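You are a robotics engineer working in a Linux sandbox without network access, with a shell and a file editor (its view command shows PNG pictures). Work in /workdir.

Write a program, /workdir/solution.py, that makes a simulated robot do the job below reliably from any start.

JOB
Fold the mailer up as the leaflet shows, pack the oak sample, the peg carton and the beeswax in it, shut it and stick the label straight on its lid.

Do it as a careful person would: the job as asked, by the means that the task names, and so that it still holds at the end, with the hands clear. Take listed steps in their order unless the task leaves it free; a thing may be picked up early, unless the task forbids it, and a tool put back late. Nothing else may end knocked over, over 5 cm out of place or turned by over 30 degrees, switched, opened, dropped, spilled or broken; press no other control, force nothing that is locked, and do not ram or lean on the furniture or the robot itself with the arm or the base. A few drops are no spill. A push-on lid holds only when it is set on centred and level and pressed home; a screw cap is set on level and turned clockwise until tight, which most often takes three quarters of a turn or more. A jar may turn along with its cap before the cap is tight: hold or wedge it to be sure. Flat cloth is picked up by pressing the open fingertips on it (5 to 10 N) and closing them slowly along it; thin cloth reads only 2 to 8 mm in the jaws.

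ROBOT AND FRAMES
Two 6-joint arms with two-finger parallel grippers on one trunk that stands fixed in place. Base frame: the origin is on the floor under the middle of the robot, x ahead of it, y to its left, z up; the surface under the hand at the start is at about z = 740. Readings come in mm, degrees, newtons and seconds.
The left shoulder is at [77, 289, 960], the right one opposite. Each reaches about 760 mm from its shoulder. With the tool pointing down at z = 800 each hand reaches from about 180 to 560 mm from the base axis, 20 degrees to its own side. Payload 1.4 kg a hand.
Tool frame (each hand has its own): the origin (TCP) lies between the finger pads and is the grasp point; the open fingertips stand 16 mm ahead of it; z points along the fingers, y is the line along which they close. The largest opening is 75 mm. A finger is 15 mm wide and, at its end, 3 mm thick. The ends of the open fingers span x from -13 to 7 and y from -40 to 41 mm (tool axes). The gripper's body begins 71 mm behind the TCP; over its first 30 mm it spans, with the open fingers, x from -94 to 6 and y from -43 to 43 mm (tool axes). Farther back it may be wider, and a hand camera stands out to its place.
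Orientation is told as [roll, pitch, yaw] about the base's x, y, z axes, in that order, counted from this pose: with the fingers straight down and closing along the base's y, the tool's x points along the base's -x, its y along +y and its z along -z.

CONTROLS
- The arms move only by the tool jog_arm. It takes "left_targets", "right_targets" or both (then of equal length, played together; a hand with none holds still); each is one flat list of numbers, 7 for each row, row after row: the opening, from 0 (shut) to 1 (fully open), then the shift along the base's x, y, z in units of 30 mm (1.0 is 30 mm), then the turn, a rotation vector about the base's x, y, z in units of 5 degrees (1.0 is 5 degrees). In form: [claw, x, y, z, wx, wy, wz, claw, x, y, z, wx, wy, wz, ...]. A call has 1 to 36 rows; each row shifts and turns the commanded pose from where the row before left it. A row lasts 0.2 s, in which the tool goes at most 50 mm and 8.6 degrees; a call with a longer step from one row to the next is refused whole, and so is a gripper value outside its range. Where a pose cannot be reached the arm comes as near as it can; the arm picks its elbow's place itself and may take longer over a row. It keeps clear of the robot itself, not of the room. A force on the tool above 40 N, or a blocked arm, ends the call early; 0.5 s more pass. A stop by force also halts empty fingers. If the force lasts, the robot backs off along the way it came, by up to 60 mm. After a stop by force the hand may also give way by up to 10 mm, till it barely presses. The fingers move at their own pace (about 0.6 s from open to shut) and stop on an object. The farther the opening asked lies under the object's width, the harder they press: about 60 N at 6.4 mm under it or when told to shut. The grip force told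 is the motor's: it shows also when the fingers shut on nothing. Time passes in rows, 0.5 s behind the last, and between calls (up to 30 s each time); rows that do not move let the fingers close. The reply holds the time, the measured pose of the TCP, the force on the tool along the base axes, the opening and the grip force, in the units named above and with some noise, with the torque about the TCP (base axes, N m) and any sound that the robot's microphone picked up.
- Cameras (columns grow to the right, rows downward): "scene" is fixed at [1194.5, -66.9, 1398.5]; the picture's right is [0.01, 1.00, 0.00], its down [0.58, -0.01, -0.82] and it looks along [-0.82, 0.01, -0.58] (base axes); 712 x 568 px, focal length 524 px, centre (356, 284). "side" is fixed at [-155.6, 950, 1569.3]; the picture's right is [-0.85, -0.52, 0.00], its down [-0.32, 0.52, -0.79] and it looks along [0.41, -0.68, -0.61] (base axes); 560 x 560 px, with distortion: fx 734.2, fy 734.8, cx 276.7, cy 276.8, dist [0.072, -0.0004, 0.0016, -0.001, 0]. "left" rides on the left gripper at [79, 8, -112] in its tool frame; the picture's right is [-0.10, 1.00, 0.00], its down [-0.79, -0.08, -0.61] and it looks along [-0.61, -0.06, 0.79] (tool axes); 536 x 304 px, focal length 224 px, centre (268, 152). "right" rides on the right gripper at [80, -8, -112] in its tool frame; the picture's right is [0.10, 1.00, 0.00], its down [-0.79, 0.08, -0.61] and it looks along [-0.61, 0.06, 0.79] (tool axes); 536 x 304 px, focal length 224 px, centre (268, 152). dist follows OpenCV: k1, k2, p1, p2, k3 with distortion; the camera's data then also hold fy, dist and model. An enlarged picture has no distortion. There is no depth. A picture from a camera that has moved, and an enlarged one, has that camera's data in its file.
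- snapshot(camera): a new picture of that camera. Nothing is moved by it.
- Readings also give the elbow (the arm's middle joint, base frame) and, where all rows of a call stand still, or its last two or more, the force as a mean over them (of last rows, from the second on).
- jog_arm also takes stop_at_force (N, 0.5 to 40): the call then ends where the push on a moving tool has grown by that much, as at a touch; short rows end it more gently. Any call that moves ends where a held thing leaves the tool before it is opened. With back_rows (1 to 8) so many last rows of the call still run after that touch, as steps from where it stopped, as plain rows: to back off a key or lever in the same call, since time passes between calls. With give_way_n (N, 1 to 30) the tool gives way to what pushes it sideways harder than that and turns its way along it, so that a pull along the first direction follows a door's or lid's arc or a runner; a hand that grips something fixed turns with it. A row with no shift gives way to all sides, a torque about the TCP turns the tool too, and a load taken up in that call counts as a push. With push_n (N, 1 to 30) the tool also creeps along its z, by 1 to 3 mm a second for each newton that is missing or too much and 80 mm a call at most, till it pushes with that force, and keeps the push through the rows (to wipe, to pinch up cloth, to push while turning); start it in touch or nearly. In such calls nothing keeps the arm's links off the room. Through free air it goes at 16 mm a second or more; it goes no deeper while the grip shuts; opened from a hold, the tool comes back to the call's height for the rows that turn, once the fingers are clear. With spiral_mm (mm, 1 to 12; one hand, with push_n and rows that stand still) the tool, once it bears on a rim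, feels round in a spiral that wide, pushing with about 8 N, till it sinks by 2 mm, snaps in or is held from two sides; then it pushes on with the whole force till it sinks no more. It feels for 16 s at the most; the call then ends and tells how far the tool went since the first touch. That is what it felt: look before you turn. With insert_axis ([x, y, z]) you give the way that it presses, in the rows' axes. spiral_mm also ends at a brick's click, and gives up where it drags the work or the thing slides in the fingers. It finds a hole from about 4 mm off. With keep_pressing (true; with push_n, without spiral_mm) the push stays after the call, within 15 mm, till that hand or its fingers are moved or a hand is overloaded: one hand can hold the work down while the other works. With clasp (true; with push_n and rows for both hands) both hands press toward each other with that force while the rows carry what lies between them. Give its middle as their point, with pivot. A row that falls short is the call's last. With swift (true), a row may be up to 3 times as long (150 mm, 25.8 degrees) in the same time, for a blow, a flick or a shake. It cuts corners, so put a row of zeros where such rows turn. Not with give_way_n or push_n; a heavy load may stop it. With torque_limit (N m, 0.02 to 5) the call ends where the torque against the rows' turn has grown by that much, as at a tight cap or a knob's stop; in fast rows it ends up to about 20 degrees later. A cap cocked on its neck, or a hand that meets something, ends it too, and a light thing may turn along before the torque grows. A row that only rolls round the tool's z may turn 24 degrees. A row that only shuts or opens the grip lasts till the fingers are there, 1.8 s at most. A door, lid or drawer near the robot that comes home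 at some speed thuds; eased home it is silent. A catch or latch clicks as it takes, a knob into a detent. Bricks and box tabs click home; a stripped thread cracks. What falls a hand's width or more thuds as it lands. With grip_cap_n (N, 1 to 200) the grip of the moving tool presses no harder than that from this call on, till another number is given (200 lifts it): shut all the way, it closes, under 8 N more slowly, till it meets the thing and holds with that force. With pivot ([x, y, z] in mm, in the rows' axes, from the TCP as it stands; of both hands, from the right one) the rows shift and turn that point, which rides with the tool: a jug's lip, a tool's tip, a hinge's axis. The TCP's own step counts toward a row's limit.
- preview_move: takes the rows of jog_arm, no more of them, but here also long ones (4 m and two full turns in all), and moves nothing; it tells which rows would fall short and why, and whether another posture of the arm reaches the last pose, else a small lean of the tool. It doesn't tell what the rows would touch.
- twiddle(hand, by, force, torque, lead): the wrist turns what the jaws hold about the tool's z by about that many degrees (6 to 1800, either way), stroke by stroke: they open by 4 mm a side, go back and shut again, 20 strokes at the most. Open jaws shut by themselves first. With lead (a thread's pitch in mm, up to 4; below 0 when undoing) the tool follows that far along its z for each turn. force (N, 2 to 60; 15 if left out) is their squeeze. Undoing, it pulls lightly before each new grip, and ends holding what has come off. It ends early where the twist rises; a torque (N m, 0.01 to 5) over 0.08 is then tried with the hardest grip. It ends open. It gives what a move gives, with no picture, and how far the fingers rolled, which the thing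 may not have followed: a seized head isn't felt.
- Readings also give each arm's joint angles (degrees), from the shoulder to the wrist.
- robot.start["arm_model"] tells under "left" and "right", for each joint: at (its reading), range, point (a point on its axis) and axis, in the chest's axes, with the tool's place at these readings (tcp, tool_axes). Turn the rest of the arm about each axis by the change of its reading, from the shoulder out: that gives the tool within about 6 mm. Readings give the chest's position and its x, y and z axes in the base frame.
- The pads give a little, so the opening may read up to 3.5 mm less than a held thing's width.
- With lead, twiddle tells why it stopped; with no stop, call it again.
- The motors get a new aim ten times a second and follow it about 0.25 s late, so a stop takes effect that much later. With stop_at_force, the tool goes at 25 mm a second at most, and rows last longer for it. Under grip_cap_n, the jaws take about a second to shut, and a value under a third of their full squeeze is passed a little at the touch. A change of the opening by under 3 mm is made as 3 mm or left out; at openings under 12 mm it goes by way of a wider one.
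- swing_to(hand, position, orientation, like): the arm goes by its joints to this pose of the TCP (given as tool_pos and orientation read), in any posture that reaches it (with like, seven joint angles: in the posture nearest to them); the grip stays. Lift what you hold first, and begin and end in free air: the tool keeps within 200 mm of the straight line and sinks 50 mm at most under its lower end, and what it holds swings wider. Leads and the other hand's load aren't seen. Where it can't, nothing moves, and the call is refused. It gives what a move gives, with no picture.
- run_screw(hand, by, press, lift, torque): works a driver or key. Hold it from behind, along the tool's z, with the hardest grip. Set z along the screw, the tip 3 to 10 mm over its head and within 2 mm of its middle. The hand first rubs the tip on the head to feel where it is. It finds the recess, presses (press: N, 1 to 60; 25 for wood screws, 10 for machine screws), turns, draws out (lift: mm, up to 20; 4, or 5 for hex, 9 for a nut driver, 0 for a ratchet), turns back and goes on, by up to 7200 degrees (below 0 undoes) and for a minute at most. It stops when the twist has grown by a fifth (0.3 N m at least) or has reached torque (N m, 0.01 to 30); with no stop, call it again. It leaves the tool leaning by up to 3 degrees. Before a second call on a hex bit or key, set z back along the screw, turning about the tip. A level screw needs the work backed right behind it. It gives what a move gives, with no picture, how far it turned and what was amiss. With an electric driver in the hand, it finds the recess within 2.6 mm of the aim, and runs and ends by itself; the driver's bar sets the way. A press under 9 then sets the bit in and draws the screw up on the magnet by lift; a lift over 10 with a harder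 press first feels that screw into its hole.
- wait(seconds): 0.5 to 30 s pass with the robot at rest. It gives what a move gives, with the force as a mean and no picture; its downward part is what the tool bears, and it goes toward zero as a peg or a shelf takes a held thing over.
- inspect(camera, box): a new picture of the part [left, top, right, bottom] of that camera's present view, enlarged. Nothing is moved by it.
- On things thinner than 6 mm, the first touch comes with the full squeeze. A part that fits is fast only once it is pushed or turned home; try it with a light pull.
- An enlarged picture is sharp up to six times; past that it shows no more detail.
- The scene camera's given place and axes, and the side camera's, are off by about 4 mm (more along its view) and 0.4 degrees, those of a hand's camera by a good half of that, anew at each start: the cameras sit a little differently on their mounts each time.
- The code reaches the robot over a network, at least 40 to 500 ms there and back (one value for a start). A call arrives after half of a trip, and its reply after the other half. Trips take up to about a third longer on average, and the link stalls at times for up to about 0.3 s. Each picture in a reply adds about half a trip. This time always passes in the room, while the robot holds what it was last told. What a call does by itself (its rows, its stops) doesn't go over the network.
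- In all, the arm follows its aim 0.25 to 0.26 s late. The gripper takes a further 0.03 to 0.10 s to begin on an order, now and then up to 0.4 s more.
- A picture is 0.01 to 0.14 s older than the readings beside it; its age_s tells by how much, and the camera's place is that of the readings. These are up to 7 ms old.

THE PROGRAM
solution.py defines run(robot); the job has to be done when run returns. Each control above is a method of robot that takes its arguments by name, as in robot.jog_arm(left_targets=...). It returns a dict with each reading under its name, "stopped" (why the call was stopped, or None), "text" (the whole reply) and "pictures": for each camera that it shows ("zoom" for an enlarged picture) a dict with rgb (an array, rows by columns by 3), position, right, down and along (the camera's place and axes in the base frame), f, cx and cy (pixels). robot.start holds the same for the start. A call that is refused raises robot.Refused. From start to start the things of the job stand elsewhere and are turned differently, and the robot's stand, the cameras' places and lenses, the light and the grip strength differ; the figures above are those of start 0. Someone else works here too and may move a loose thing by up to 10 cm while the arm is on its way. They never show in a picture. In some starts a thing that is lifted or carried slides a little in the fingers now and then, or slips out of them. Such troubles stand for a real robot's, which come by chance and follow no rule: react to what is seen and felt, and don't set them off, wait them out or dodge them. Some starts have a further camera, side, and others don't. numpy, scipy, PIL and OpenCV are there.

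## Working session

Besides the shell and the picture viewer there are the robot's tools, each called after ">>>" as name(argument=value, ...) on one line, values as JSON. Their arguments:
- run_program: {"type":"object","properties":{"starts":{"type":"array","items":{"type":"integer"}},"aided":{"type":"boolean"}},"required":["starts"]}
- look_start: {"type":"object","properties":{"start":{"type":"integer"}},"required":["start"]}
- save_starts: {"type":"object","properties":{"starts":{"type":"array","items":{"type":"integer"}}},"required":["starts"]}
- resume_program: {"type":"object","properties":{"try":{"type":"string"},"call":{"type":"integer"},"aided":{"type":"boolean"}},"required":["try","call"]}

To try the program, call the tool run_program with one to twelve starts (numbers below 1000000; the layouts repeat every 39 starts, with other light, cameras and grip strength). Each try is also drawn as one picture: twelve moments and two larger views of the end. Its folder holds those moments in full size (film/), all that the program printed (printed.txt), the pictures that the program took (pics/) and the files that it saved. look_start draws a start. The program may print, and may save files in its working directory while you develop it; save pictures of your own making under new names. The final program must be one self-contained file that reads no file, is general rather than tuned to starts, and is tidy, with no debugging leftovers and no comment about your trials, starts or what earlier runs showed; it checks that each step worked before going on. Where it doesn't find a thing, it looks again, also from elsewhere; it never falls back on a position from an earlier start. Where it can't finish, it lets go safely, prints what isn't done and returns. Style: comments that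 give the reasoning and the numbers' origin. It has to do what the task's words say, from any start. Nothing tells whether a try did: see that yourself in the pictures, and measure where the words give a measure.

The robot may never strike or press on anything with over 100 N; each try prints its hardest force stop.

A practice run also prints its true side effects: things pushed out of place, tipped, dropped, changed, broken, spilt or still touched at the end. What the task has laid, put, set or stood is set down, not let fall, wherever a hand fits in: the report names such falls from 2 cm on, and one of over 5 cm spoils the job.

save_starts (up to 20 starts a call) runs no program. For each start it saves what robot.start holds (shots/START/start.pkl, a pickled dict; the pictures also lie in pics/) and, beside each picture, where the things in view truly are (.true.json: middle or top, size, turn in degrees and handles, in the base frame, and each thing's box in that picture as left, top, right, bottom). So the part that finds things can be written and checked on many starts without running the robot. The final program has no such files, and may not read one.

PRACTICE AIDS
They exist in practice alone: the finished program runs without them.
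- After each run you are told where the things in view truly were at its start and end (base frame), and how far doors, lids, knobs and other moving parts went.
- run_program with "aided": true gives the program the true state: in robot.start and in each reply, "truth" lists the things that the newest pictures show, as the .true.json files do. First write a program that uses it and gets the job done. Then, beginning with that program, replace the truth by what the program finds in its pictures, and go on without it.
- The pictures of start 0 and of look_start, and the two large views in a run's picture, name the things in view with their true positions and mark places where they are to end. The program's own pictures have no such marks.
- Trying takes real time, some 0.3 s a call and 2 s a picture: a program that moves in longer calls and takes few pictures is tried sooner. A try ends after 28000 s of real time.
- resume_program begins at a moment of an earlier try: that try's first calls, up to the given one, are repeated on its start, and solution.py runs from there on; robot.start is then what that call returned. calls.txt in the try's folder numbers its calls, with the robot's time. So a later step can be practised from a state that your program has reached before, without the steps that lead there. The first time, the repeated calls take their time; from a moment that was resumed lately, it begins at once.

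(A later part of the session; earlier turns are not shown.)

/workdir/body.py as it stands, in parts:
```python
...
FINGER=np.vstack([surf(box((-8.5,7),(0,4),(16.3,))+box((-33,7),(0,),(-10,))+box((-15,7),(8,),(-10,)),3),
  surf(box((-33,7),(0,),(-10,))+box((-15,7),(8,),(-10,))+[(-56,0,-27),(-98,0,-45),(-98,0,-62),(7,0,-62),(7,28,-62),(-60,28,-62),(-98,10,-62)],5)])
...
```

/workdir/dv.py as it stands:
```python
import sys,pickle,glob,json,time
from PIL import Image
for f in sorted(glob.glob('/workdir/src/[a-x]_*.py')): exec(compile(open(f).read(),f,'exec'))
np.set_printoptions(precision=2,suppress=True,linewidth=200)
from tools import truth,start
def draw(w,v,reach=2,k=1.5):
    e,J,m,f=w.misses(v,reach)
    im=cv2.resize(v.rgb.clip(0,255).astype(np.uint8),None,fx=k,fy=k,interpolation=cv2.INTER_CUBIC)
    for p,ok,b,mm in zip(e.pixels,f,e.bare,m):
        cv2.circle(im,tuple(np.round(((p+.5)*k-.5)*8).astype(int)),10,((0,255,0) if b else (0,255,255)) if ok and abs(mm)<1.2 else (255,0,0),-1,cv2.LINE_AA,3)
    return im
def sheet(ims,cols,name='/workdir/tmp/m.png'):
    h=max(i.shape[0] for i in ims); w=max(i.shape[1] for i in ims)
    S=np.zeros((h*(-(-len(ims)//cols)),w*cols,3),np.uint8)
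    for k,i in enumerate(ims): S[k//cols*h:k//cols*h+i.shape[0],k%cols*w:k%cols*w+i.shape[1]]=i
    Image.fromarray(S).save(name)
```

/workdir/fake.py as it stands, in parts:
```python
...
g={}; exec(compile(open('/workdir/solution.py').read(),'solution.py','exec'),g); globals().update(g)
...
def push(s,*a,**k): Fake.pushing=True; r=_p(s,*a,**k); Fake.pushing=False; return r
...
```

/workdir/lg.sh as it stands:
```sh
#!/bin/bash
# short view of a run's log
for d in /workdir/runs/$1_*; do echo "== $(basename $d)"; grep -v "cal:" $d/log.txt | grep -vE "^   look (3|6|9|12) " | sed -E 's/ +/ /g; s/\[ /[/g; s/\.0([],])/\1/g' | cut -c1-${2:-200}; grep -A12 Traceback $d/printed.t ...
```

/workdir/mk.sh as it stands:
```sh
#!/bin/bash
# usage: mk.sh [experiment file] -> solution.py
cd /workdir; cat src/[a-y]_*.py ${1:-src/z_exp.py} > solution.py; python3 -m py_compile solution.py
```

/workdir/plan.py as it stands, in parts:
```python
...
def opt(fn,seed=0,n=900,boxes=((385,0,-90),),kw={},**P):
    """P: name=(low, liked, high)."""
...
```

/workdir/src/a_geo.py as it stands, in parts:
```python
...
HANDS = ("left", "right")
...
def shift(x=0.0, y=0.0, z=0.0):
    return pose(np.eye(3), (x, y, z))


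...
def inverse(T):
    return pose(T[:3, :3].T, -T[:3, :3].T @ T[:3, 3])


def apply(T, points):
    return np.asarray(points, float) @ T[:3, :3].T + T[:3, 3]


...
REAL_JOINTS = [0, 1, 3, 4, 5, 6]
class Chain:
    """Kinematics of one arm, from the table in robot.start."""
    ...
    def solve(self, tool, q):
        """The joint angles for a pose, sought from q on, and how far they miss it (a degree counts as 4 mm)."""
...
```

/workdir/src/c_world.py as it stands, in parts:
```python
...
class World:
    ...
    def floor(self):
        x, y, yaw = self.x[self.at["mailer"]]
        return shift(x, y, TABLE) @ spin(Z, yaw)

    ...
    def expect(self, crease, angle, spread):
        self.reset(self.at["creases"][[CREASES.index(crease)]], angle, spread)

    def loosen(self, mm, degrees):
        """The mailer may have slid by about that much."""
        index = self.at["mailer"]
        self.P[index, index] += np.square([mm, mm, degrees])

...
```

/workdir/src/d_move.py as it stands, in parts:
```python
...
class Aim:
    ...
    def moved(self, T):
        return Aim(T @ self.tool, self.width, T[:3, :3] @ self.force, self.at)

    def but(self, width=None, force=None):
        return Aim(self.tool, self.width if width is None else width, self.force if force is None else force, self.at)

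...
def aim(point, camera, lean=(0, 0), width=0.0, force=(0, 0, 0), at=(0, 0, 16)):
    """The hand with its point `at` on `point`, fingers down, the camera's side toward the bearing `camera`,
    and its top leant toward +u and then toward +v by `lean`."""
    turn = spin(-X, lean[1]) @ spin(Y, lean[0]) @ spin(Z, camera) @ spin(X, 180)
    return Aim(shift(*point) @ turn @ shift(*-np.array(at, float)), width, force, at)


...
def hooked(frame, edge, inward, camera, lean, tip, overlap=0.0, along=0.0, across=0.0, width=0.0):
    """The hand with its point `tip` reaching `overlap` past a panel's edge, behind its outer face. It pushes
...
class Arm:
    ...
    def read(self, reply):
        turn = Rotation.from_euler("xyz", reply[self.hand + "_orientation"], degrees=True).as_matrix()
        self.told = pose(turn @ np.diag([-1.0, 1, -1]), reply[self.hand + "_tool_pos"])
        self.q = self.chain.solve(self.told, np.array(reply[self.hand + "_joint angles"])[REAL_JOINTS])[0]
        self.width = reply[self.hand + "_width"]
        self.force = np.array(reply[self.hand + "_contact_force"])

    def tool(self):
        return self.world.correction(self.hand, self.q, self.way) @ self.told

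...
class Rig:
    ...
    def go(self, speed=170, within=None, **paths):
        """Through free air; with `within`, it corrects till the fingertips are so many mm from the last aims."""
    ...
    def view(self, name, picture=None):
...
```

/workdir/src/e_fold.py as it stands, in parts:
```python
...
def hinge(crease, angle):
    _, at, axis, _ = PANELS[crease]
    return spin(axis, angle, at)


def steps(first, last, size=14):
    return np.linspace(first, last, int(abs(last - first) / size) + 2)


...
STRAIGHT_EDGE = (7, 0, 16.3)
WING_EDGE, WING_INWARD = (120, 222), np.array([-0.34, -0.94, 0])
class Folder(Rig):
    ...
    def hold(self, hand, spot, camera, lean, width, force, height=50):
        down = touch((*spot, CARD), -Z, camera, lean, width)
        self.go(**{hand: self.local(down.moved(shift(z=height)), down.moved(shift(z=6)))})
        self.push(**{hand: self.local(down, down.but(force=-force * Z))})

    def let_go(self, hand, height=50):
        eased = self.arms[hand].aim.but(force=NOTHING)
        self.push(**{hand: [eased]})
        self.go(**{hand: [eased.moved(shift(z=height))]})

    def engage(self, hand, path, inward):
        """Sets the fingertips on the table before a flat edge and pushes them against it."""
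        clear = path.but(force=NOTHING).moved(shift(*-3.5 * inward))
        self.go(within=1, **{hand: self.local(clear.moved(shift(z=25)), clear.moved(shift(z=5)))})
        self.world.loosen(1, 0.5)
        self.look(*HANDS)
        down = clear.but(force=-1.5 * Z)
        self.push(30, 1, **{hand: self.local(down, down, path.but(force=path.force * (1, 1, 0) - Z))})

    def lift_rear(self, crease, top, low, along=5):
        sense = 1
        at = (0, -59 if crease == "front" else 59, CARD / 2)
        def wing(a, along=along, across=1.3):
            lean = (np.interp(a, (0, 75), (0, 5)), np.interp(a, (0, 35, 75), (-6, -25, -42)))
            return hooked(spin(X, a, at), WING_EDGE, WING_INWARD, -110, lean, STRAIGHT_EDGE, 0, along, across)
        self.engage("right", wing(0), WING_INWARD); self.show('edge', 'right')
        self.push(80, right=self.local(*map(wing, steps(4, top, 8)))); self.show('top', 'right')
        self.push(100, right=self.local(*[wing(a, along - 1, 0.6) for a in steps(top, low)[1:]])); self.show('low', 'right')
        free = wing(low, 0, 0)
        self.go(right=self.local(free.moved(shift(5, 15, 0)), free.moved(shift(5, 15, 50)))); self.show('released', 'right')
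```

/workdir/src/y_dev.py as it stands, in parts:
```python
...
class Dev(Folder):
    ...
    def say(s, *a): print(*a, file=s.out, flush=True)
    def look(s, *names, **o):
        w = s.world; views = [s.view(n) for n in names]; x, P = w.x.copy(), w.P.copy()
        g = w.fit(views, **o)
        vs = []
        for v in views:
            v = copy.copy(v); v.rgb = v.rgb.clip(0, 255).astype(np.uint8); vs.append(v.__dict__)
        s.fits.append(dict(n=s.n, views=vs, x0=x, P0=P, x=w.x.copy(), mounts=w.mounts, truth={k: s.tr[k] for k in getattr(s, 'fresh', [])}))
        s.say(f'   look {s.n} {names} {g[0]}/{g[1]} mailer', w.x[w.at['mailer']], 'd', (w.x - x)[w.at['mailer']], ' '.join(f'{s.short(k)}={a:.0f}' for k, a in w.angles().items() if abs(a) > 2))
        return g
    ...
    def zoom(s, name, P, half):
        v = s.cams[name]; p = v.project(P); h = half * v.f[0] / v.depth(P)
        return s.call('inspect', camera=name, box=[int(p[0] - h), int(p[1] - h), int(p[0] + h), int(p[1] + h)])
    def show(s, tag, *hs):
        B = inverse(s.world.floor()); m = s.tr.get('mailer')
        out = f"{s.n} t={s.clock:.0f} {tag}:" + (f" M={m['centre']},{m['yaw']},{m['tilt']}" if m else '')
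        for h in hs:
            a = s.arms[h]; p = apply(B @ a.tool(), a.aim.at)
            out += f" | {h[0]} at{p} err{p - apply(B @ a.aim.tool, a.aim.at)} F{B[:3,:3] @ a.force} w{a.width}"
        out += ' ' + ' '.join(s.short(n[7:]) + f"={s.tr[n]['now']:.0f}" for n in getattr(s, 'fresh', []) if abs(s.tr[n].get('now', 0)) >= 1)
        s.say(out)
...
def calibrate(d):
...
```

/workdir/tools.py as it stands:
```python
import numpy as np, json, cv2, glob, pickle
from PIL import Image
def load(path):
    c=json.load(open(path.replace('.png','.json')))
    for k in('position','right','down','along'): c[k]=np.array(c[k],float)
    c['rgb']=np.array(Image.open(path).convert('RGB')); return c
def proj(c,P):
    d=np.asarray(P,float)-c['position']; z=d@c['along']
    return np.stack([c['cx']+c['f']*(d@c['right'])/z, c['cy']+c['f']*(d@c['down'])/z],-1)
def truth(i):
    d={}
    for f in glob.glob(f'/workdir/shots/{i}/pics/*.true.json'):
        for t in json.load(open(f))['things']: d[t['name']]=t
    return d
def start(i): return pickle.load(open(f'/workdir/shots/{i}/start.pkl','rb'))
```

View /workdir/runs/022_start15/film.png

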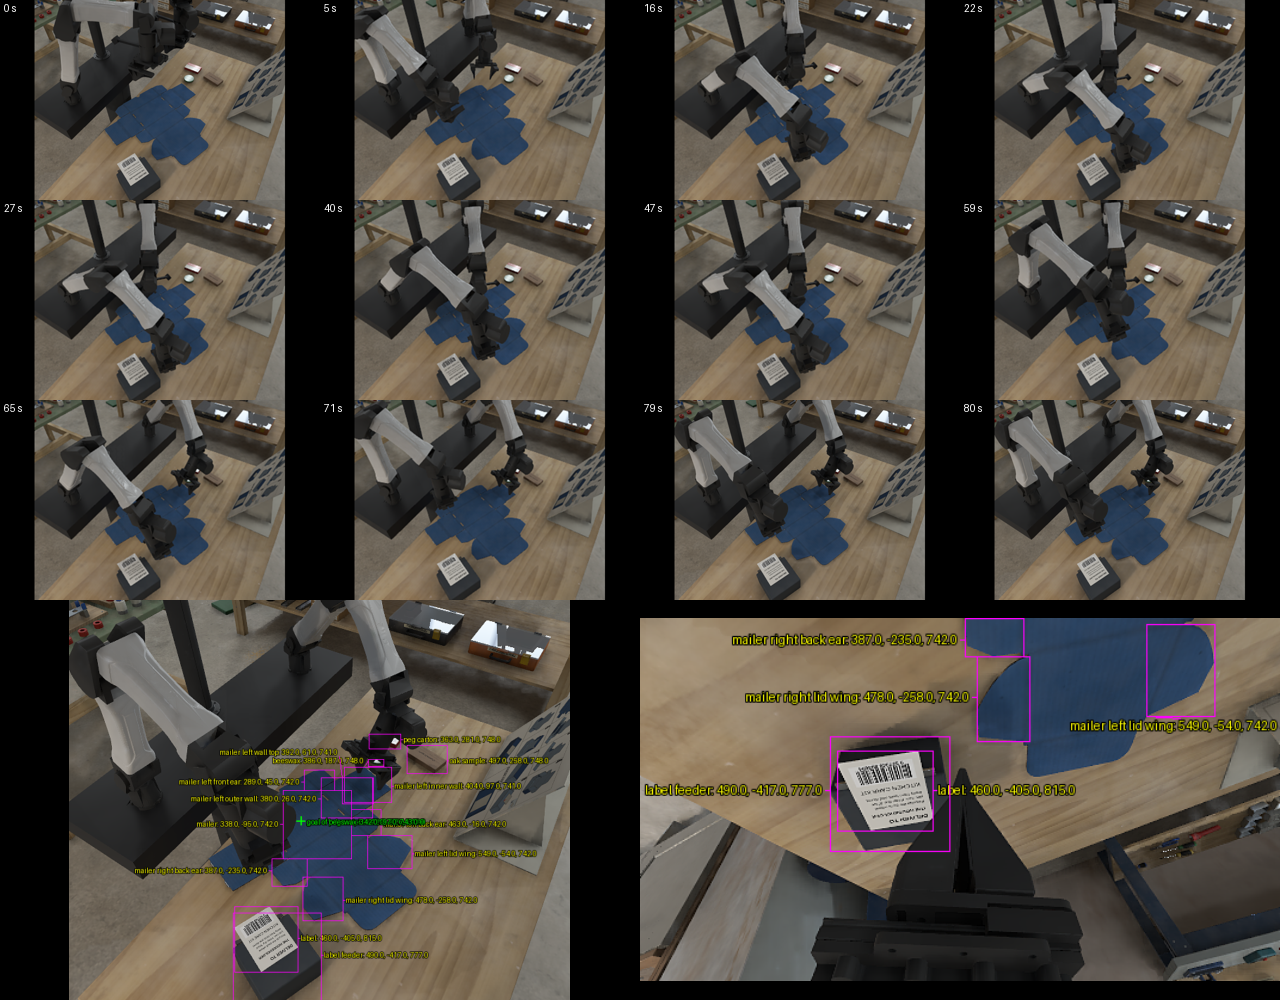

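```bash
cd /workdir && python3 - <<'E'
from dv import *
for r in('022_start29','022_start15'):
    D=pickle.load(open(f'runs/{r}/log.pkl','rb')); ch=Chain(D['start'],'right'); print(r)
    for e in D['log']:
        if 13<=e['n']<=23:
            q=np.array(e['r']['right_joint angles'])[REAL_JOINTS]; qc,m=ch.solve(e['right'][0],q); print(e['n'],q.round(1),'cmd-q',(qc-q).round(1),round(m,1),'way',e['right'][3].round(0),'lead',e['right'][4][:,1:4].round(1).ravel(),e['r']['right_contact_force'])
E
grep -c . runs/022_start29/log.txt; head -12 runs/022_start29/log.txt | cut -c1-250
```

```text
022_start29
13 [10.2 74.9 24.3 88.4 88.8 37.7] cmd-q [-0.2  2.4 -7.1 -0.4  0.6  0.4] 14.5 way [-1.  1. -1.  1.  1.  1.] lead [-0.7 -0.8 -0.3  0.7  0.4  0.7] [10.7, 2.3, -1.4]
14 [10.2 75.8 23.7 88.9 88.9 37.7] cmd-q [-0.2  1.5 -6.5 -0.9  0.5  0.4] 14.5 way [-1.  1. -1.  1.  1.  1.] lead [-0.7 -1.4 -0.3  1.3  0.4  0.2] [12.2, 2.7, -2.1]
15 [10.2 75.5 24.1 88.1 88.9 37.7] cmd-q [-0.2  1.8 -6.9 -0.1  0.5  0.4] 14.5 way [-1.  1. -1.  1.  1.  1.] lead [-0.7 -1.4 -0.3  1.3  0.4  0.2] [10.8, 2.9, -1.6]
16 [10.9 79.2 26.3 73.9 90.8 37.9] cmd-q [ 0.4  1.4 -3.3  1.6  0.4  0.4] 0.0 way [ 1. -1.  1. -1.  1.  1.] lead [-0.7 -1.4 -0.3  1.3  0.4  0.2] [4.5, 1.8, -1.3]
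17 [10.9 80.3 24.2 75.4 90.5 37.9] cmd-q [ 0.4  2.2 -2.9  0.6 -0.4  0.4] 0.0 way [ 1.  1. -1.  1. -1.  1.] lead [-0.1 -1.4  0.3  1.3 -0.2  0.2] [2.9, -0.6, 2.3]
18 [10.9 80.1 24.7 75.2 90.5 37.9] cmd-q [ 0.4  2.9 -4.   1.2 -0.5  0.4] 0.0 way [ 1.  1. -1.  1. -1.  1.] lead [-0.1 -2.   0.3  1.8 -0.2  0.5] [-0.4, -1.0, 3.9]
19 [10.9 83.2 20.9 78.7 90.4 37.9] cmd-q [ 0.4  0.5 -0.9 -1.7 -0.5  0.3] 0.0 way [ 1.  1. -1.  1. -1.  1.] lead [-0.1 -2.5  0.3  2.4 -0.2  1. ] [6.9, 0.0, 2.8]
22 [11.3 74.9 30.2 72.1 88.7 38.1] cmd-q [ 1.3  4.5 -0.2  5.9 -1.5  0.3] 0.0 way [ 1. -1.  1. -1. -1.  1.] lead [-0.1 -2.   0.3  1.8 -0.2  0.4] [-8.9, -4.7, 7.5]
23 [15.8 27.5 88.2 53.7 91.7 39.6] cmd-q [ 0.1 -0.7 -0.9 -0.3  0.3  0.4] 0.0 way [ 1. -1.  1. -1.  1.  1.] lead [-0.1 -2.   0.3  1.8 -0.2  0.4] [4.0, 0.2, -0.8]
022_start15
13 [-2.4 47.2 73.6 58.3 88.4 40.1] cmd-q [-0.1  1.  -1.   0.8  0.8  0.6] 0.0 way [-1.  1. -1.  1.  1.  1.] lead [-0.7 -0.5 -0.6  0.5  0.4  0.5] [-5.2, -0.2, -1.1]
14 [-2.5 47.2 73.6 58.2 88.5 40.2] cmd-q [-0.   1.  -1.   0.9  0.7  0.5] 0.0 way [-1.  1. -1.  1.  1.  1.] lead [-0.7 -1.  -0.6  0.9  0.4  0.8] [-5.9, 0.8, 0.0]
15 [-2.5 47.2 73.6 58.2 88.5 40.2] cmd-q [-0.   1.  -1.   0.9  0.7  0.5] 0.0 way [-1.  1. -1.  1.  1.  1.] lead [-0.7 -1.  -0.6  0.9  0.4  0.8] [-3.7, 0.2, 0.9]
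16 [-1.7 54.5 75.5 43.3 90.6 40.6] cmd-q [ 0.4  1.2 -0.3  0.   0.5  0.4] 0.0 way [ 1.  1.  1. -1.  1.  1.] lead [-0.7 -1.  -0.6  0.9  0.4  0.8] [2.0, -0.3, 1.4]
17 [-1.6 54.9 74.7 44.1 90.3 40.6] cmd-q [ 0.4  1.1 -0.9  0.6 -0.5  0.3] 0.0 way [ 1.  1. -1.  1. -1.  1.] lead [-0.7 -1.  -0.2  1.2 -0.1  0.8] [-6.1, -1.2, 0.8]
18 [-1.5 54.9 74.2 44.4 90.3 40.4] cmd-q [ 0.3 -0.3 -0.2  0.2 -0.4  0. ] 0.0 way [ 1. -0. -1.  1. -1. -0.] lead [-0.7 -0.9 -0.2  1.1 -0.1  0.7] [-4.9, -1.0, -0.2]
19 [-1.5 54.8 74.2 44.2 90.4 40.4] cmd-q [ 0.3 -0.7  0.5 -0.3  0.2 -0.1] 0.0 way [ 1. -1.  1. -1.  0. -0.] lead [-0.7 -0.9 -0.2  1.1 -0.1  0.7] [5.1, 0.3, -0.5]
22 [-1.5 55.  75.3 44.2 90.  40.3] cmd-q [ 1.4  0.   2.1  5.2 -3.   0.4] 0.0 way [ 1. -1.  1.  1. -1.  1.] lead [-0.7 -0.9 -0.2  1.1  0.3  0.7] [5.4, -3.4, -0.1]
23 [  4.7  12.  106.6  43.2  93.4  43.3] cmd-q [ 0.  -0.8  0.3  0.4  0.2  0.3] 0.0 way [ 1. -1.  1.  1.  1.  1.] lead [-0.7 -0.9 -0.2  1.1  0.3  0.7] [8.0, -0.3, 0.4]
27
1 t=2 cal: M=[325.0, -38.0, 741.0],-94.0,0 | l at[-140.2   11.2  129.2] err[ 0.9  1.4 -0.8] F[-4.5 -8.4  0. ] w75.0 | r at[139.   28.  127.1] err[ 0.8 -2.1 -2.9] F[-0.2 -0.1  1.9] w75.0 
   look 3 ('left', 'right') 358/397 mailer [325.3 -38.1 -93.9] d [ 0.  -0.1  0.2] 
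4 t=5 cal: M=[325.0, -38.0, 741.0],-94.0,0 | l at[-128.7  -40.    89.9] err[-1.  -1.1 -0.1] F[ 2.7  5.4 -0.5] w75.0 | r at[131.5 -21.1  90.3] err[-0.2 -0.   0.3] F[-2.7  1.3 -0.2] w75.0 
   look 6 ('left', 'right') 546/638 mailer [325.3 -38.  -93.9] d [0. 0. 0.] 
7 t=8 cal: M=[325.0, -38.0, 741.0],-94.0,0 | l at[-132.3    9.1   99.5] err[-1.2 -1.8 -0.5] F[-5.5 -7.  -0.8] w75.0 | r at[128.1  28.9  99.8] err[-0.2  0.2 -0.2] F[ 2.9 -3.4 -1.7] w75.0 
   look 9 ('left', 'right') 418/450 mailer [325.4 -38.  -93.9] d [ 0. -0.  0.] 
10 t=10 cal: M=[325.0, -38.0, 741.0],-94.0,0 | l at[-119.9   -7.7   69.3] err[-0.1  0.5 -0.7] F[ 2.7  6.  -1.2] w75.0 | r at[119.    8.2  70.5] err[-0.7  0.1  0.5] F[-3.6  7.2 -0.3] w75.0 
   look 12 ('left', 'right') 482/563 mailer [325.4 -38.  -93.9] d [-0.  0. -0.] 
   look 21 ('left', 'right') 92/184 mailer [325.6 -38.1 -93.9] d [ 0.2 -0.1 -0.1] 
22 t=26 edge: M=[325.0, -38.0, 742.0],-94.0,0 | r at[111.1 227.6  27.6] err[-8.9  5.6 27.6] F[ 5.3 -8.6  7.5] w0.0 
23 t=30 top: M=[325.0, -38.0, 742.0],-94.0,0 | r at[114.4 118.8 148.2] err[ -5.6 -44.5 -25.1] F[-0.5  4.  -0.8] w0.0 
24 t=32 low: M=[325.0, -38.0, 742.0],-94.0,0 | r at[112.  189.6  52. ] err[ -8.  -26.5  -6.5] F[  2.8 -11.2   0.4] w0.0 
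```

```bash
cd /workdir && cat > src/z_exp.py <<'E'
def experiment(d):
    w = d.world; calibrate(d); F = d.local
    N = int(os.environ.get('V') or os.getcwd().split('start')[-1]); V = N // 39
    d.go(right=F(aim((130, 200, 70), -110, (0, -10))), left=F(aim((-40, -10, 70), 180, (-20, 8))))
    d.hold('left', (20, -5), 180, (-22, 0), 50, 25, 30)
    L = (-3, -8)[V]
    def wing(a, along=0, across=0): return hooked(hinge('back', a), WING_EDGE, WING_INWARD, -110, (0, L), STRAIGHT_EDGE, 0, along, across)
    def st(tag):
        a = d.arms['right']; p = apply(inverse(w.floor()) @ a.tool(), STRAIGHT_EDGE)
        return f"{tag} in={(p - (120, 222, 0)) @ WING_INWARD:.1f} z={p[2]:.1f} " + '/'.join(f"{d.tr['mailer ' + k]['now']:.1f}" if 'mailer ' + k in getattr(d, 'fresh', []) else '-' for k in ('back wall', 'lid', 'right lid wing')) + ' | '
    for down, n in ((1.5, 5), (3, 5), (3, 8), (3, 11), (5, 8), (3, 3), (5, 14)):
        clear = wing(0).moved(shift(*-3 * WING_INWARD))
        d.go(within=1, right=F(clear.moved(shift(z=25)), clear.moved(shift(z=5)))); w.loosen(1, .5); d.look(*HANDS)
        out = f'{down} {n}: '
        d.push(30, 1, right=F(clear.but(force=-down * Z))); out += st('down')
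        d.push(30, 1, right=F(wing(0, n, -down))); out += st('edge')
        d.push(60, 1, right=F(wing(3, n, .6), wing(6, n, 1.2))); out += st('up')
        d.push(60, 15, right=F(wing(6, n, 1.2))); out += st('3s')
        d.push(60, 0, right=F(wing(2, 0, 0), wing(2).moved(shift(*-8 * WING_INWARD))))
        d.say(out)
    d.show('end')
E
./mk.sh && V=6 python3 fake.py 6 18 24; python3 -c "
from tools import truth
print([k for k in truth(6)])"
```

```text
start 6 cpu 1.3 71 t=92 end: M=[274.0, -94.0, 
start 18 cpu 1.9 72 t=95 end: M=[303.0, -104.0,
   23 ['right joint 5 j3 [11. 84. 14. 78. 90. 22.]'] < 72 t=95 end
   31 ['right joint 5 j3 [11. 84. 14. 78. 90. 22.]'] < 72 t=95 end
   39 ['right joint 5 j3 [11. 84. 14. 78. 90. 22.]'] < 72 t=95 end
   45 ['right joint 3 j4 [13. 76. 34. 85. 86. 22.]'] < 72 t=95 end
   46 ['right joint 3 j4 [13. 76. 34. 85. 86. 22.]'] < 72 t=95 end
   47 ['right joint 5 j3 [11. 84. 14. 78. 90. 22.]'] < 72 t=95 end
   55 ['right joint 5 j3 [11. 84. 14. 78. 90. 22.]'] < 72 t=95 end
   63 ['right joint 5 j3 [11. 84. 14. 78. 90. 22.]'] < 72 t=95 end
   69 ['right joint 2 j4 [13. 79. 36. 86. 85. 22.]'] < 72 t=95 end
   70 ['right joint -6 j4 [13. 76. 34. 88. 85. 22.]'] < 72 t=95 end
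   71 ['right joint -6 j4 [13. 76. 34. 88. 85. 22.]'] < 72 t=95 end
   72 ['right joint 5 j3 [11. 84. 14. 78. 90. 22.]'] < 72 t=95 end
start 24 cpu 1.3 71 t=94 end: M=[277.0, -68.0, 
['mailer', 'oak sample', 'mailer inside', 'peg carton', 'beeswax', 'label', 'mailer back wall', 'mailer right back ear', 'mailer right outer wall', 'mailer front wall', 'mailer right wall top', 'mailer lid', 'mailer left wall top', 'mailer left inner wall', 'mailer right front ear', 'mailer left back ear']
```

>>> run_program(starts=[6,63], aided=true)

```text
start 6: the program ran to its end; ended at 98 s after 83 calls; force stops 0; side effects: care box is still touched; picture: runs/023_start6/film.png
truly, at the start (base frame, mm): mailer middle [274.0, -94.0, 741.0], turned -88.0 degrees; oak sample middle [466.0, 149.0, 748.0], turned -97.0 degrees; mailer inside top [278.0, -94.0, 743.0], turned -88.0 degrees; peg carton middle [361.0, 220.0, 748.0], turned 70.0 degrees; beeswax middle [255.0, 235.0, 748.0], turned 60.0 degrees; label middle [486.0, -346.0, 815.0], turned -91.0 degrees; mailer back wall middle [367.0, -92.0, 741.0], turned to -0.0 degrees (shut 90.0, open 0.0); mailer right back ear middle [369.0, -208.0, 741.0], turned to 0.0 degrees (shut 90.0, open 0.0); mailer right outer wall middle [277.0, -222.0, 741.0], turned to -0.0 degrees (shut 90.0, open 0.0); mailer front wall middle [180.0, -97.0, 741.0], turned to -0.0 degrees (shut 90.0, open 0.0); mailer right wall top middle [278.0, -260.0, 741.0], turned to 0.0 degrees (shut 90.0, open 0.0); mailer lid middle [459.0, -89.0, 741.0], turned to -0.0 degrees (shut 90.0, open 0.0); mailer left wall top middle [269.0, 72.0, 741.0], turned to 0.0 degrees (shut 90.0, open 0.0); mailer left inner wall middle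 [268.0, 109.0, 741.0], turned to 0.0 degrees (shut 90.0, open 0.0); mailer right front ear middle [185.0, -213.0, 741.0], turned to -0.0 degrees (shut 90.0, open 0.0); mailer left back ear middle [362.0, 25.0, 741.0], turned to 0.0 degrees (shut 90.0, open 0.0)
truly, at the end (base frame, mm): mailer middle [264.0, -88.0, 741.0], turned -90.0 degrees; oak sample middle [466.0, 149.0, 748.0], turned -97.0 degrees; mailer inside top [268.0, -88.0, 743.0], turned -90.0 degrees; peg carton middle [361.0, 220.0, 748.0], turned 70.0 degrees; beeswax middle [255.0, 235.0, 748.0], turned 60.0 degrees; label middle [486.0, -346.0, 815.0], turned -91.0 degrees; mailer right lid wing middle [449.0, -196.0, 742.0], turned to 1.1 degrees (shut 90.0, open 0.0); mailer front wall middle [171.0, -88.0, 742.0], turned to 0.0 degrees (shut 90.0, open 0.0); mailer back wall middle [357.0, -88.0, 742.0], turned to 0.0 degrees (shut 90.0, open 0.0); mailer right outer wall middle [264.0, -216.0, 742.0], turned to 0.0 degrees (shut 90.0, open 0.0); mailer tuck flap middle [537.0, -88.0, 742.0], turned to 0.1 degrees (shut 90.0, open 0.0); label feeder middle [519.0, -347.0, 777.0], turned -91.0 degrees; mailer right front ear middle [171.0, -204.0, 742.0], turned to 0.0 degrees (shut 90.0, open 0.0); mailer right back ear middle [356.0, -204.0, 742.0], turned to 0.0 degrees (shut 90.0, open 0.0); mailer lid middle [449.0, -88.0, 742.0], turned to -0.0 degrees (shut 90.0, open 0.0); mailer left outer wall middle [264.0, 40.0, 742.0], turned to 0.1 degrees (shut 90.0, open 0.0)
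truly, parts that move: mailer back wall turns from 90 (shut) to 0 (open) degrees: -0 at the start, -0 to 3.2 on the way, 0 at the end; mailer right back ear turns from 90 (shut) to 0 (open) degrees: 0 at the start, 0 to 0 on the way, 0 at the end; mailer right outer wall turns from 90 (shut) to 0 (open) degrees: -0 at the start, -0 to -0 on the way, 0 at the end; mailer front wall turns from 90 (shut) to 0 (open) degrees: -0 at the start, -0 to -0 on the way, 0 at the end; mailer right wall top turns from 90 (shut) to 0 (open) degrees: 0 at the start, 0 to 0 on the way, -0 at the end; mailer lid turns from 90 (shut) to 0 (open) degrees: -0 at the start, -0.1 to 2.3 on the way, -0 at the end; mailer left wall top turns from 90 (shut) to 0 (open) degrees: 0 at the start, 0 to 0 on the way, 0 at the end; mailer left inner wall turns from 90 (shut) to 0 (open) degrees: 0 at the start, 0 to 0 on the way, 0 at the end

start 63: the program ran to its end; ended at 112 s after 84 calls; force stops 0; side effects: care box is still touched; picture: runs/023_start63/film.png
truly, at the start (base frame, mm): mailer middle [277.0, -68.0, 741.0], turned -83.0 degrees; oak sample middle [293.0, 281.0, 748.0], turned 8.0 degrees; mailer inside top [281.0, -67.0, 743.0], turned -83.0 degrees; peg carton middle [535.0, 316.0, 748.0], turned -19.0 degrees; beeswax middle [428.0, 171.0, 748.0], turned -105.0 degrees; label middle [421.0, -391.0, 815.0], turned -76.0 degrees; mailer right back ear middle [382.0, -172.0, 741.0], turned to 0.0 degrees (shut 90.0, open 0.0); mailer right outer wall middle [292.0, -195.0, 741.0], turned to -0.0 degrees (shut 90.0, open 0.0); mailer right wall top middle [296.0, -232.0, 741.0], turned to 0.0 degrees (shut 90.0, open 0.0); mailer back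 wall middle [370.0, -57.0, 741.0], turned to -0.0 degrees (shut 90.0, open 0.0); mailer left inner wall middle [253.0, 134.0, 741.0], turned to 0.0 degrees (shut 90.0, open 0.0); mailer right lid wing middle [474.0, -153.0, 741.0], turned to 0.0 degrees (shut 90.0, open 0.0); mailer right inner wall middle [300.0, -269.0, 741.0], turned to 0.0 degrees (shut 90.0, open 0.0); mailer left back ear middle [355.0, 59.0, 741.0], turned to 0.0 degrees (shut 90.0, open 0.0); mailer left wall top middle [258.0, 97.0, 741.0], turned to 0.0 degrees (shut 90.0, open 0.0); mailer lid middle [461.0, -46.0, 741.0], turned to -0.0 degrees (shut 90.0, open 0.0)
truly, at the end (base frame, mm): mailer middle [276.0, -68.0, 742.0], turned -83.0 degrees; oak sample middle [293.0, 281.0, 748.0], turned 8.0 degrees; mailer inside top [280.0, -67.0, 743.0], turned -83.0 degrees; peg carton middle [535.0, 316.0, 748.0], turned -19.0 degrees; beeswax middle [428.0, 171.0, 748.0], turned -105.0 degrees; label middle [421.0, -391.0, 815.0], turned -76.0 degrees; mailer right lid wing middle [473.0, -153.0, 742.0], turned to 1.0 degrees (shut 90.0, open 0.0); mailer front wall middle [183.0, -79.0, 742.0], turned to 0.0 degrees (shut 90.0, open 0.0); mailer back wall middle [369.0, -57.0, 742.0], turned to 0.0 degrees (shut 90.0, open 0.0); mailer right outer wall middle [291.0, -195.0, 742.0], turned to 0.0 degrees (shut 90.0, open 0.0); mailer tuck flap middle [548.0, -36.0, 742.0], turned to 0.2 degrees (shut 90.0, open 0.0); mailer lid middle [460.0, -46.0, 742.0], turned to -0.0 degrees (shut 90.0, open 0.0); mailer right front ear middle [198.0, -194.0, 742.0], turned to 0.0 degrees (shut 90.0, open 0.0); mailer right back ear middle [381.0, -173.0, 742.0], turned to 0.0 degrees (shut 90.0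, open 0.0); mailer left outer wall middle [261.0, 59.0, 742.0], turned to 0.0 degrees (shut 90.0, open 0.0); mailer right wall top middle [295.0, -233.0, 742.0], turned to -0.0 degrees (shut 90.0, open 0.0)
truly, parts that move: mailer right back ear turns from 90 (shut) to 0 (open) degrees: 0 at the start, 0 to 0 on the way, 0 at the end; mailer right outer wall turns from 90 (shut) to 0 (open) degrees: -0 at the start, -0 to -0 on the way, 0 at the end; mailer right wall top turns from 90 (shut) to 0 (open) degrees: 0 at the start, 0 to 0 on the way, -0 at the end; mailer back wall turns from 90 (shut) to 0 (open) degrees: -0 at the start, -0 to 3.8 on the way, 0 at the end; mailer left inner wall turns from 90 (shut) to 0 (open) degrees: 0 at the start, 0 to 0 on the way, 0 at the end; mailer right lid wing turns from 90 (shut) to 0 (open) degrees: 0 at the start, 0 to 3.9 on the way, 1 at the end; mailer right inner wall turns from 90 (shut) to 0 (open) degrees: 0 at the start, 0 to 0 on the way, 0 at the end; mailer left back ear turns from 90 (shut) to 0 (open) degrees: 0 at the start, 0 to 0 on the way, 0 at the end
Traceback (most recent call last):
  File "solution.py", line 828, in run
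    try: experiment(d)
         ~~~~~~~~~~^^^
  File "solution.py", line 854, in experiment
    d.push(30, 1, right=F(wing(0, n, -down))); out += st('edge')
    ~~~~~~^^^^^^^^^^^^^^^^^^^^^^^^^^^^^^^^^^^
  File "solution.py", line 709, in push
    return self.play(paths, speed, rest)
           ~~~~~~~~~^^^^^^^^^^^^^^^^^^^^
  File "solution.py", line 691, in play
    raise Hindered(reply["stopped"] or "a pose was out of reach")
<run_path>.Hindered: stopped in row 6 (right hand): the arm was blocked (hand on something outside); the commanded pose is now the measured one
```

```bash
cd /workdir && ./lg.sh 023
```

```text
== 023_start6
 look 21 ('left', 'right') 90/171 mailer [274.3 -94.1 -87.9] d [0.4 -0.1 0.2] 
1.5 5: down in=-1.0 z=-0.5 0.0/-0.0/0.0 | edge in=2.6 z=-0.0 0.0/-0.0/-0.0 | up in=28.4 z=18.9 0.0/-0.0/1.3 | 3s in=30.3 z=19.2 0.0/-0.0/1.3 | 
 look 30 ('left', 'right') 84/170 mailer [274.3 -94.5 -87.9] d [0. -0.3 0. ] 
3 5: down in=-1.5 z=-0.6 0.0/-0.0/1.3 | edge in=2.5 z=-0.0 0.0/0.0/1.1 | up in=2.7 z=15.5 3.2/2.3/3.2 | 3s in=2.8 z=15.6 3.2/2.3/3.2 | 
 look 41 ('left', 'right') 84/171 mailer [274.4 -94.3 -87.9] d [0.1 0.1 0. ] 
3 8: down in=-3.1 z=-0.7 0.0/-0.0/-0.0 | edge in=4.1 z=-0.1 0.0/-0.0/-0.0 | up in=52.1 z=21.5 0.0/-0.0/1.3 | 3s in=54.0 z=22.0 0.0/-0.0/1.3 | 
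 look 50 ('left', 'right') 86/171 mailer [274.2 -94.4 -87.8] d [-0.2 -0.1 0.1] 
3 11: down in=-4.3 z=-0.2 0.0/-0.0/1.3 | edge in=5.3 z=-0.5 0.0/0.1/0.9 | up in=79.1 z=22.4 0.0/-0.0/1.2 | 3s in=81.3 z=23.4 0.0/-0.0/1.2 | 
 look 60 ('left', 'right') 83/169 mailer [274.1 -94.4 -87.8] d [-0.2 0. 0. ] 
5 8: down in=-1.2 z=-0.7 0.0/-0.0/1.2 | edge in=4.1 z=-0.8 0.0/0.1/1.0 | up in=51.6 z=22.0 0.0/-0.0/1.1 | 3s in=55.7 z=22.9 0.0/-0.0/1.1 | 
 look 68 ('left', 'right') 82/169 mailer [274. -94.4 -87.8] d [-0.1 -0. -0. ] 
3 3: down in=-2.3 z=-0.3 0.0/-0.0/1.1 | edge in=2.0 z=0.1 0.0/-0.0/1.1 | up in=2.5 z=14.3 3.0/1.9/2.8 | 3s in=2.6 z=14.4 3.1/1.9/2.8 | 
 look 78 ('left', 'right') 83/169 mailer [274. -94.1 -87.8] d [0. 0.3 -0. ] 
5 14: down in=-2.1 z=-0.7 0.0/-0.1/1.1 | edge in=7.8 z=-2.7 0.0/-0.0/1.0 | up in=95.7 z=30.6 0.0/-0.0/1.1 | 3s in=98.8 z=32.2 0.0/-0.0/1.1 | 
83 t=98 end: M=[264, -88, 741],-90,0 rlw=1
== 023_start63
 look 21 ('left', 'right') 91/205 mailer [277.5 -68.2 -82.8] d [0.6 -0.2 0.1] 
1.5 5: down in=-8.1 z=1.9 -0.0/-0.0/0.1 | edge in=4.8 z=0.5 0.0/0.0/-0.0 | up in=5.6 z=16.2 3.3/2.7/2.3 | 3s in=5.5 z=16.7 3.4/2.7/2.4 | 
 look 29 ('left', 'right') 92/206 mailer [277.6 -68.3 -82.8] d [0.1 -0.1 0.1] 
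3 5: down in=-1.1 z=0.3 0.0/-0.1/1.2 | edge in=4.8 z=0.5 0.0/0.0/0.7 | up in=5.7 z=17.8 3.8/2.8/3.0 | 3s in=5.7 z=18.1 3.8/2.8/3.1 | 
 look 40 ('left', 'right') 91/205 mailer [277.8 -68.5 -82.8] d [0.1 -0.2 -0. ] 
3 8: down in=-0.9 z=-0.5 0.0/-0.1/1.1 | edge in=6.2 z=-0.0 0.0/0.0/0.9 | up in=7.5 z=17.7 3.6/3.4/3.4 | 3s in=7.7 z=18.1 3.7/3.4/3.5 | 
 look 49 ('left', 'right') 96/205 mailer [277.3 -68.5 -82.7] d [-0.5 -0.1 0.1] 
3 11: down in=-1.6 z=-0.1 0.0/-0.1/1.1 | edge in=7.4 z=0.1 0.0/0.1/0.6 | up in=8.5 z=17.7 3.3/3.7/3.2 | 3s in=8.8 z=18.0 3.3/3.9/3.3 | 
 look 60 ('left', 'right') 95/204 mailer [277. -68.5 -82.8] d [-0.3 0.1 -0.1] 
5 8: down in=-0.2 z=-0.4 0.0/-0.0/1.2 | edge in=6.5 z=-0.5 0.0/0.0/1.1 | up in=7.0 z=17.0 3.4/3.1/3.6 | 3s in=7.5 z=18.6 3.8/3.3/3.9 | 
 look 71 ('left', 'right') 93/205 mailer [276.9 -68.3 -82.8] d [-0.1 0.2 0. ] 
3 3: down in=2.1 z=-0.3 0.0/-0.1/0.3 | edge in=3.9 z=-0.2 0.0/-0.1/0.3 | up in=4.5 z=16.1 3.5/2.1/2.5 | 3s in=4.8 z=16.0 3.5/2.3/2.6 | 
 look 82 ('left', 'right') 94/206 mailer [276.8 -68.2 -82.8] d [-0.1 0.1 -0. ] 
 84 ['stops so far: 1', 'stopped in row 6 (right hand): the arm was blocked (hand on something outside); the commanded pose is now the measured one']
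  File "solution.py", line 691, in play
    raise Hindered(reply["stopped"] or "a pose was out of reach")
<run_path>.Hindered: stopped in row 6 (right hand): the arm was blocked (hand on something outside); the commanded pose is now the measured one
```

```bash
cd /workdir
python3 - <<'E'
s=open('/workdir/src/e_fold.py').read()
s=s.replace("down = clear.but(force=-1.5 * Z)","down = clear.but(force=-3 * Z)").replace("path.force * (1, 1, 0) - Z)","path.force * (1, 1, 0) - 2.5 * Z)")
s=s.replace("(0, 35, 75), (-6, -25, -42)","(0, 35, 75), (-11, -32, -50)").replace("along=5):","along=5.5):").replace("across=1.3):","across=1.0):")
open('/workdir/src/e_fold.py','w').write(s)
s=open('/workdir/src/y_dev.py').read()
s=s.replace("f\"={s.tr[n]['now']:.0f}\" for n in getattr(s, 'fresh', []) if abs(s.tr[n].get('now', 0)) >= 1)","f\"={s.tr[n]['now']:.0f}\" for n in getattr(s, 'fresh', []) if abs(s.tr[n].get('now', 0)) >= 1.5)")
s=s.replace(""" + (f" M={m['centre']},{m['yaw']},{m['tilt']}" if m else '')""",""" + (" M=%.0f,%.0f,%.0f,%.0f,%.0f" % (*m['centre'], m['yaw'], m['tilt']) if m else '')""")
s=s.replace(""" F{B[:3,:3] @ a.force} w{a.width}\"""",""" w{a.width:.0f}\"""")
s=s.replace("""mailer', w.x[w.at['mailer']], 'd', (w.x - x)[w.at['mailer']],""","""d', (w.x - x)[w.at['mailer']],""")
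s=s.replace("""{s.n} {names} {g[0]}""","""{s.n} {"".join(n[0] for n in names)} {g[0]}""")
open('/workdir/src/y_dev.py','w').write(s)
E
cat > src/z_exp.py <<'E'
def experiment(d):
    w = d.world; calibrate(d); F = d.local; FAKE = os.environ.get('V')
    def now(k, default=0): return d.tr.get('mailer ' + k, {}).get('now', default)
    d.go(right=F(aim((130, 200, 70), -110, (0, -20))), left=F(aim((-40, -60, 70), 180, (-20, 8))))
    if w.floor()[0, 3] > 320:
        d.hold('left', (-10, -76), 180, (-20, 8), 0, 20)
        d.lift_rear('front', 38, 10)
        d.let_go('left', 30); d.show('let go'); w.expect('front', 15, 10)
    d.hold('left', (-10, -5), 180, (-22, 0), 36, 22, 30)
    d.lift_rear('back', 75, 20)
    w.expect('back', 25, 10); d.look('left', 'right'); d.show('rest')
    if now('back wall') < 8 and not FAKE: return
    d.let_go('left', 30)
    d.hold('left', (-203, 0), 180, (-30, 0), 75, 25, 30); w.loosen(1, .5); d.look('left', 'right')
    def wing(a, along=0, across=1.0, ov=14): return hooked(hinge('back', a), WING_EDGE, WING_INWARD, -105, (np.interp(a, (35, 165), (10, 0)), np.interp(a, (35, 95), (-18, -3))), STRAIGHT_EDGE, ov, along, across)
    a = now('back wall') if not FAKE else 25
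    near = wing(a, 0, 0).moved(shift(2, 7, 0))
    d.go(right=F(near.moved(shift(z=35)), near))
    for lo, top in ((a, 90), (90, 130), (130, 168)):
        d.push(100, right=F(*[wing(b, np.interp(b, (35, 80), (3.5, 0))) for b in steps(lo, top)])); d.show(f'to {top}', 'right')
    d.zoom('scene', w.floor()[:3, 3], 280); d.show('pressed')
    d.push(150, right=F(*[wing(b, 0, 0) for b in steps(168, 60)])); d.show(f'back', 'right')
    d.go(right=F(wing(60, 0, 0).moved(shift(60, 0, 30)))); d.show('released')
    w.expect('back', 85, 10); d.look('left', 'right', 'scene'); d.show('end')
E
./mk.sh && V=6 python3 fake.py 6 15 37
```

```text
start 6 cpu 1.1 40 t=48 end: M=274,-94,741,-88
   28 ['l bar -3 (-0.1) #5 finger'] < 32 t=38 to 90
   34 ['r bar 3 (0.1) #6 palm'] < 34 t=42 to 168
   36 ['r bar 4 (0.1) #0 palm'] < 36 t=46 back
start 15 cpu 1.4 51 t=66 end: M=338,-95,741,-10
   45 ['r bar 18 (0.7) #6 palm'] < 45 t=61 to 168
   47 ['r bar 19 (0.7) #0 palm'] < 47 t=65 back
start 37 cpu 1.4 51 t=67 end: M=343,-45,741,-11
   45 ['r bar 19 (0.7) #6 palm'] < 45 t=61 to 168
   47 ['r bar 21 (0.7) #0 palm'] < 47 t=65 back
```

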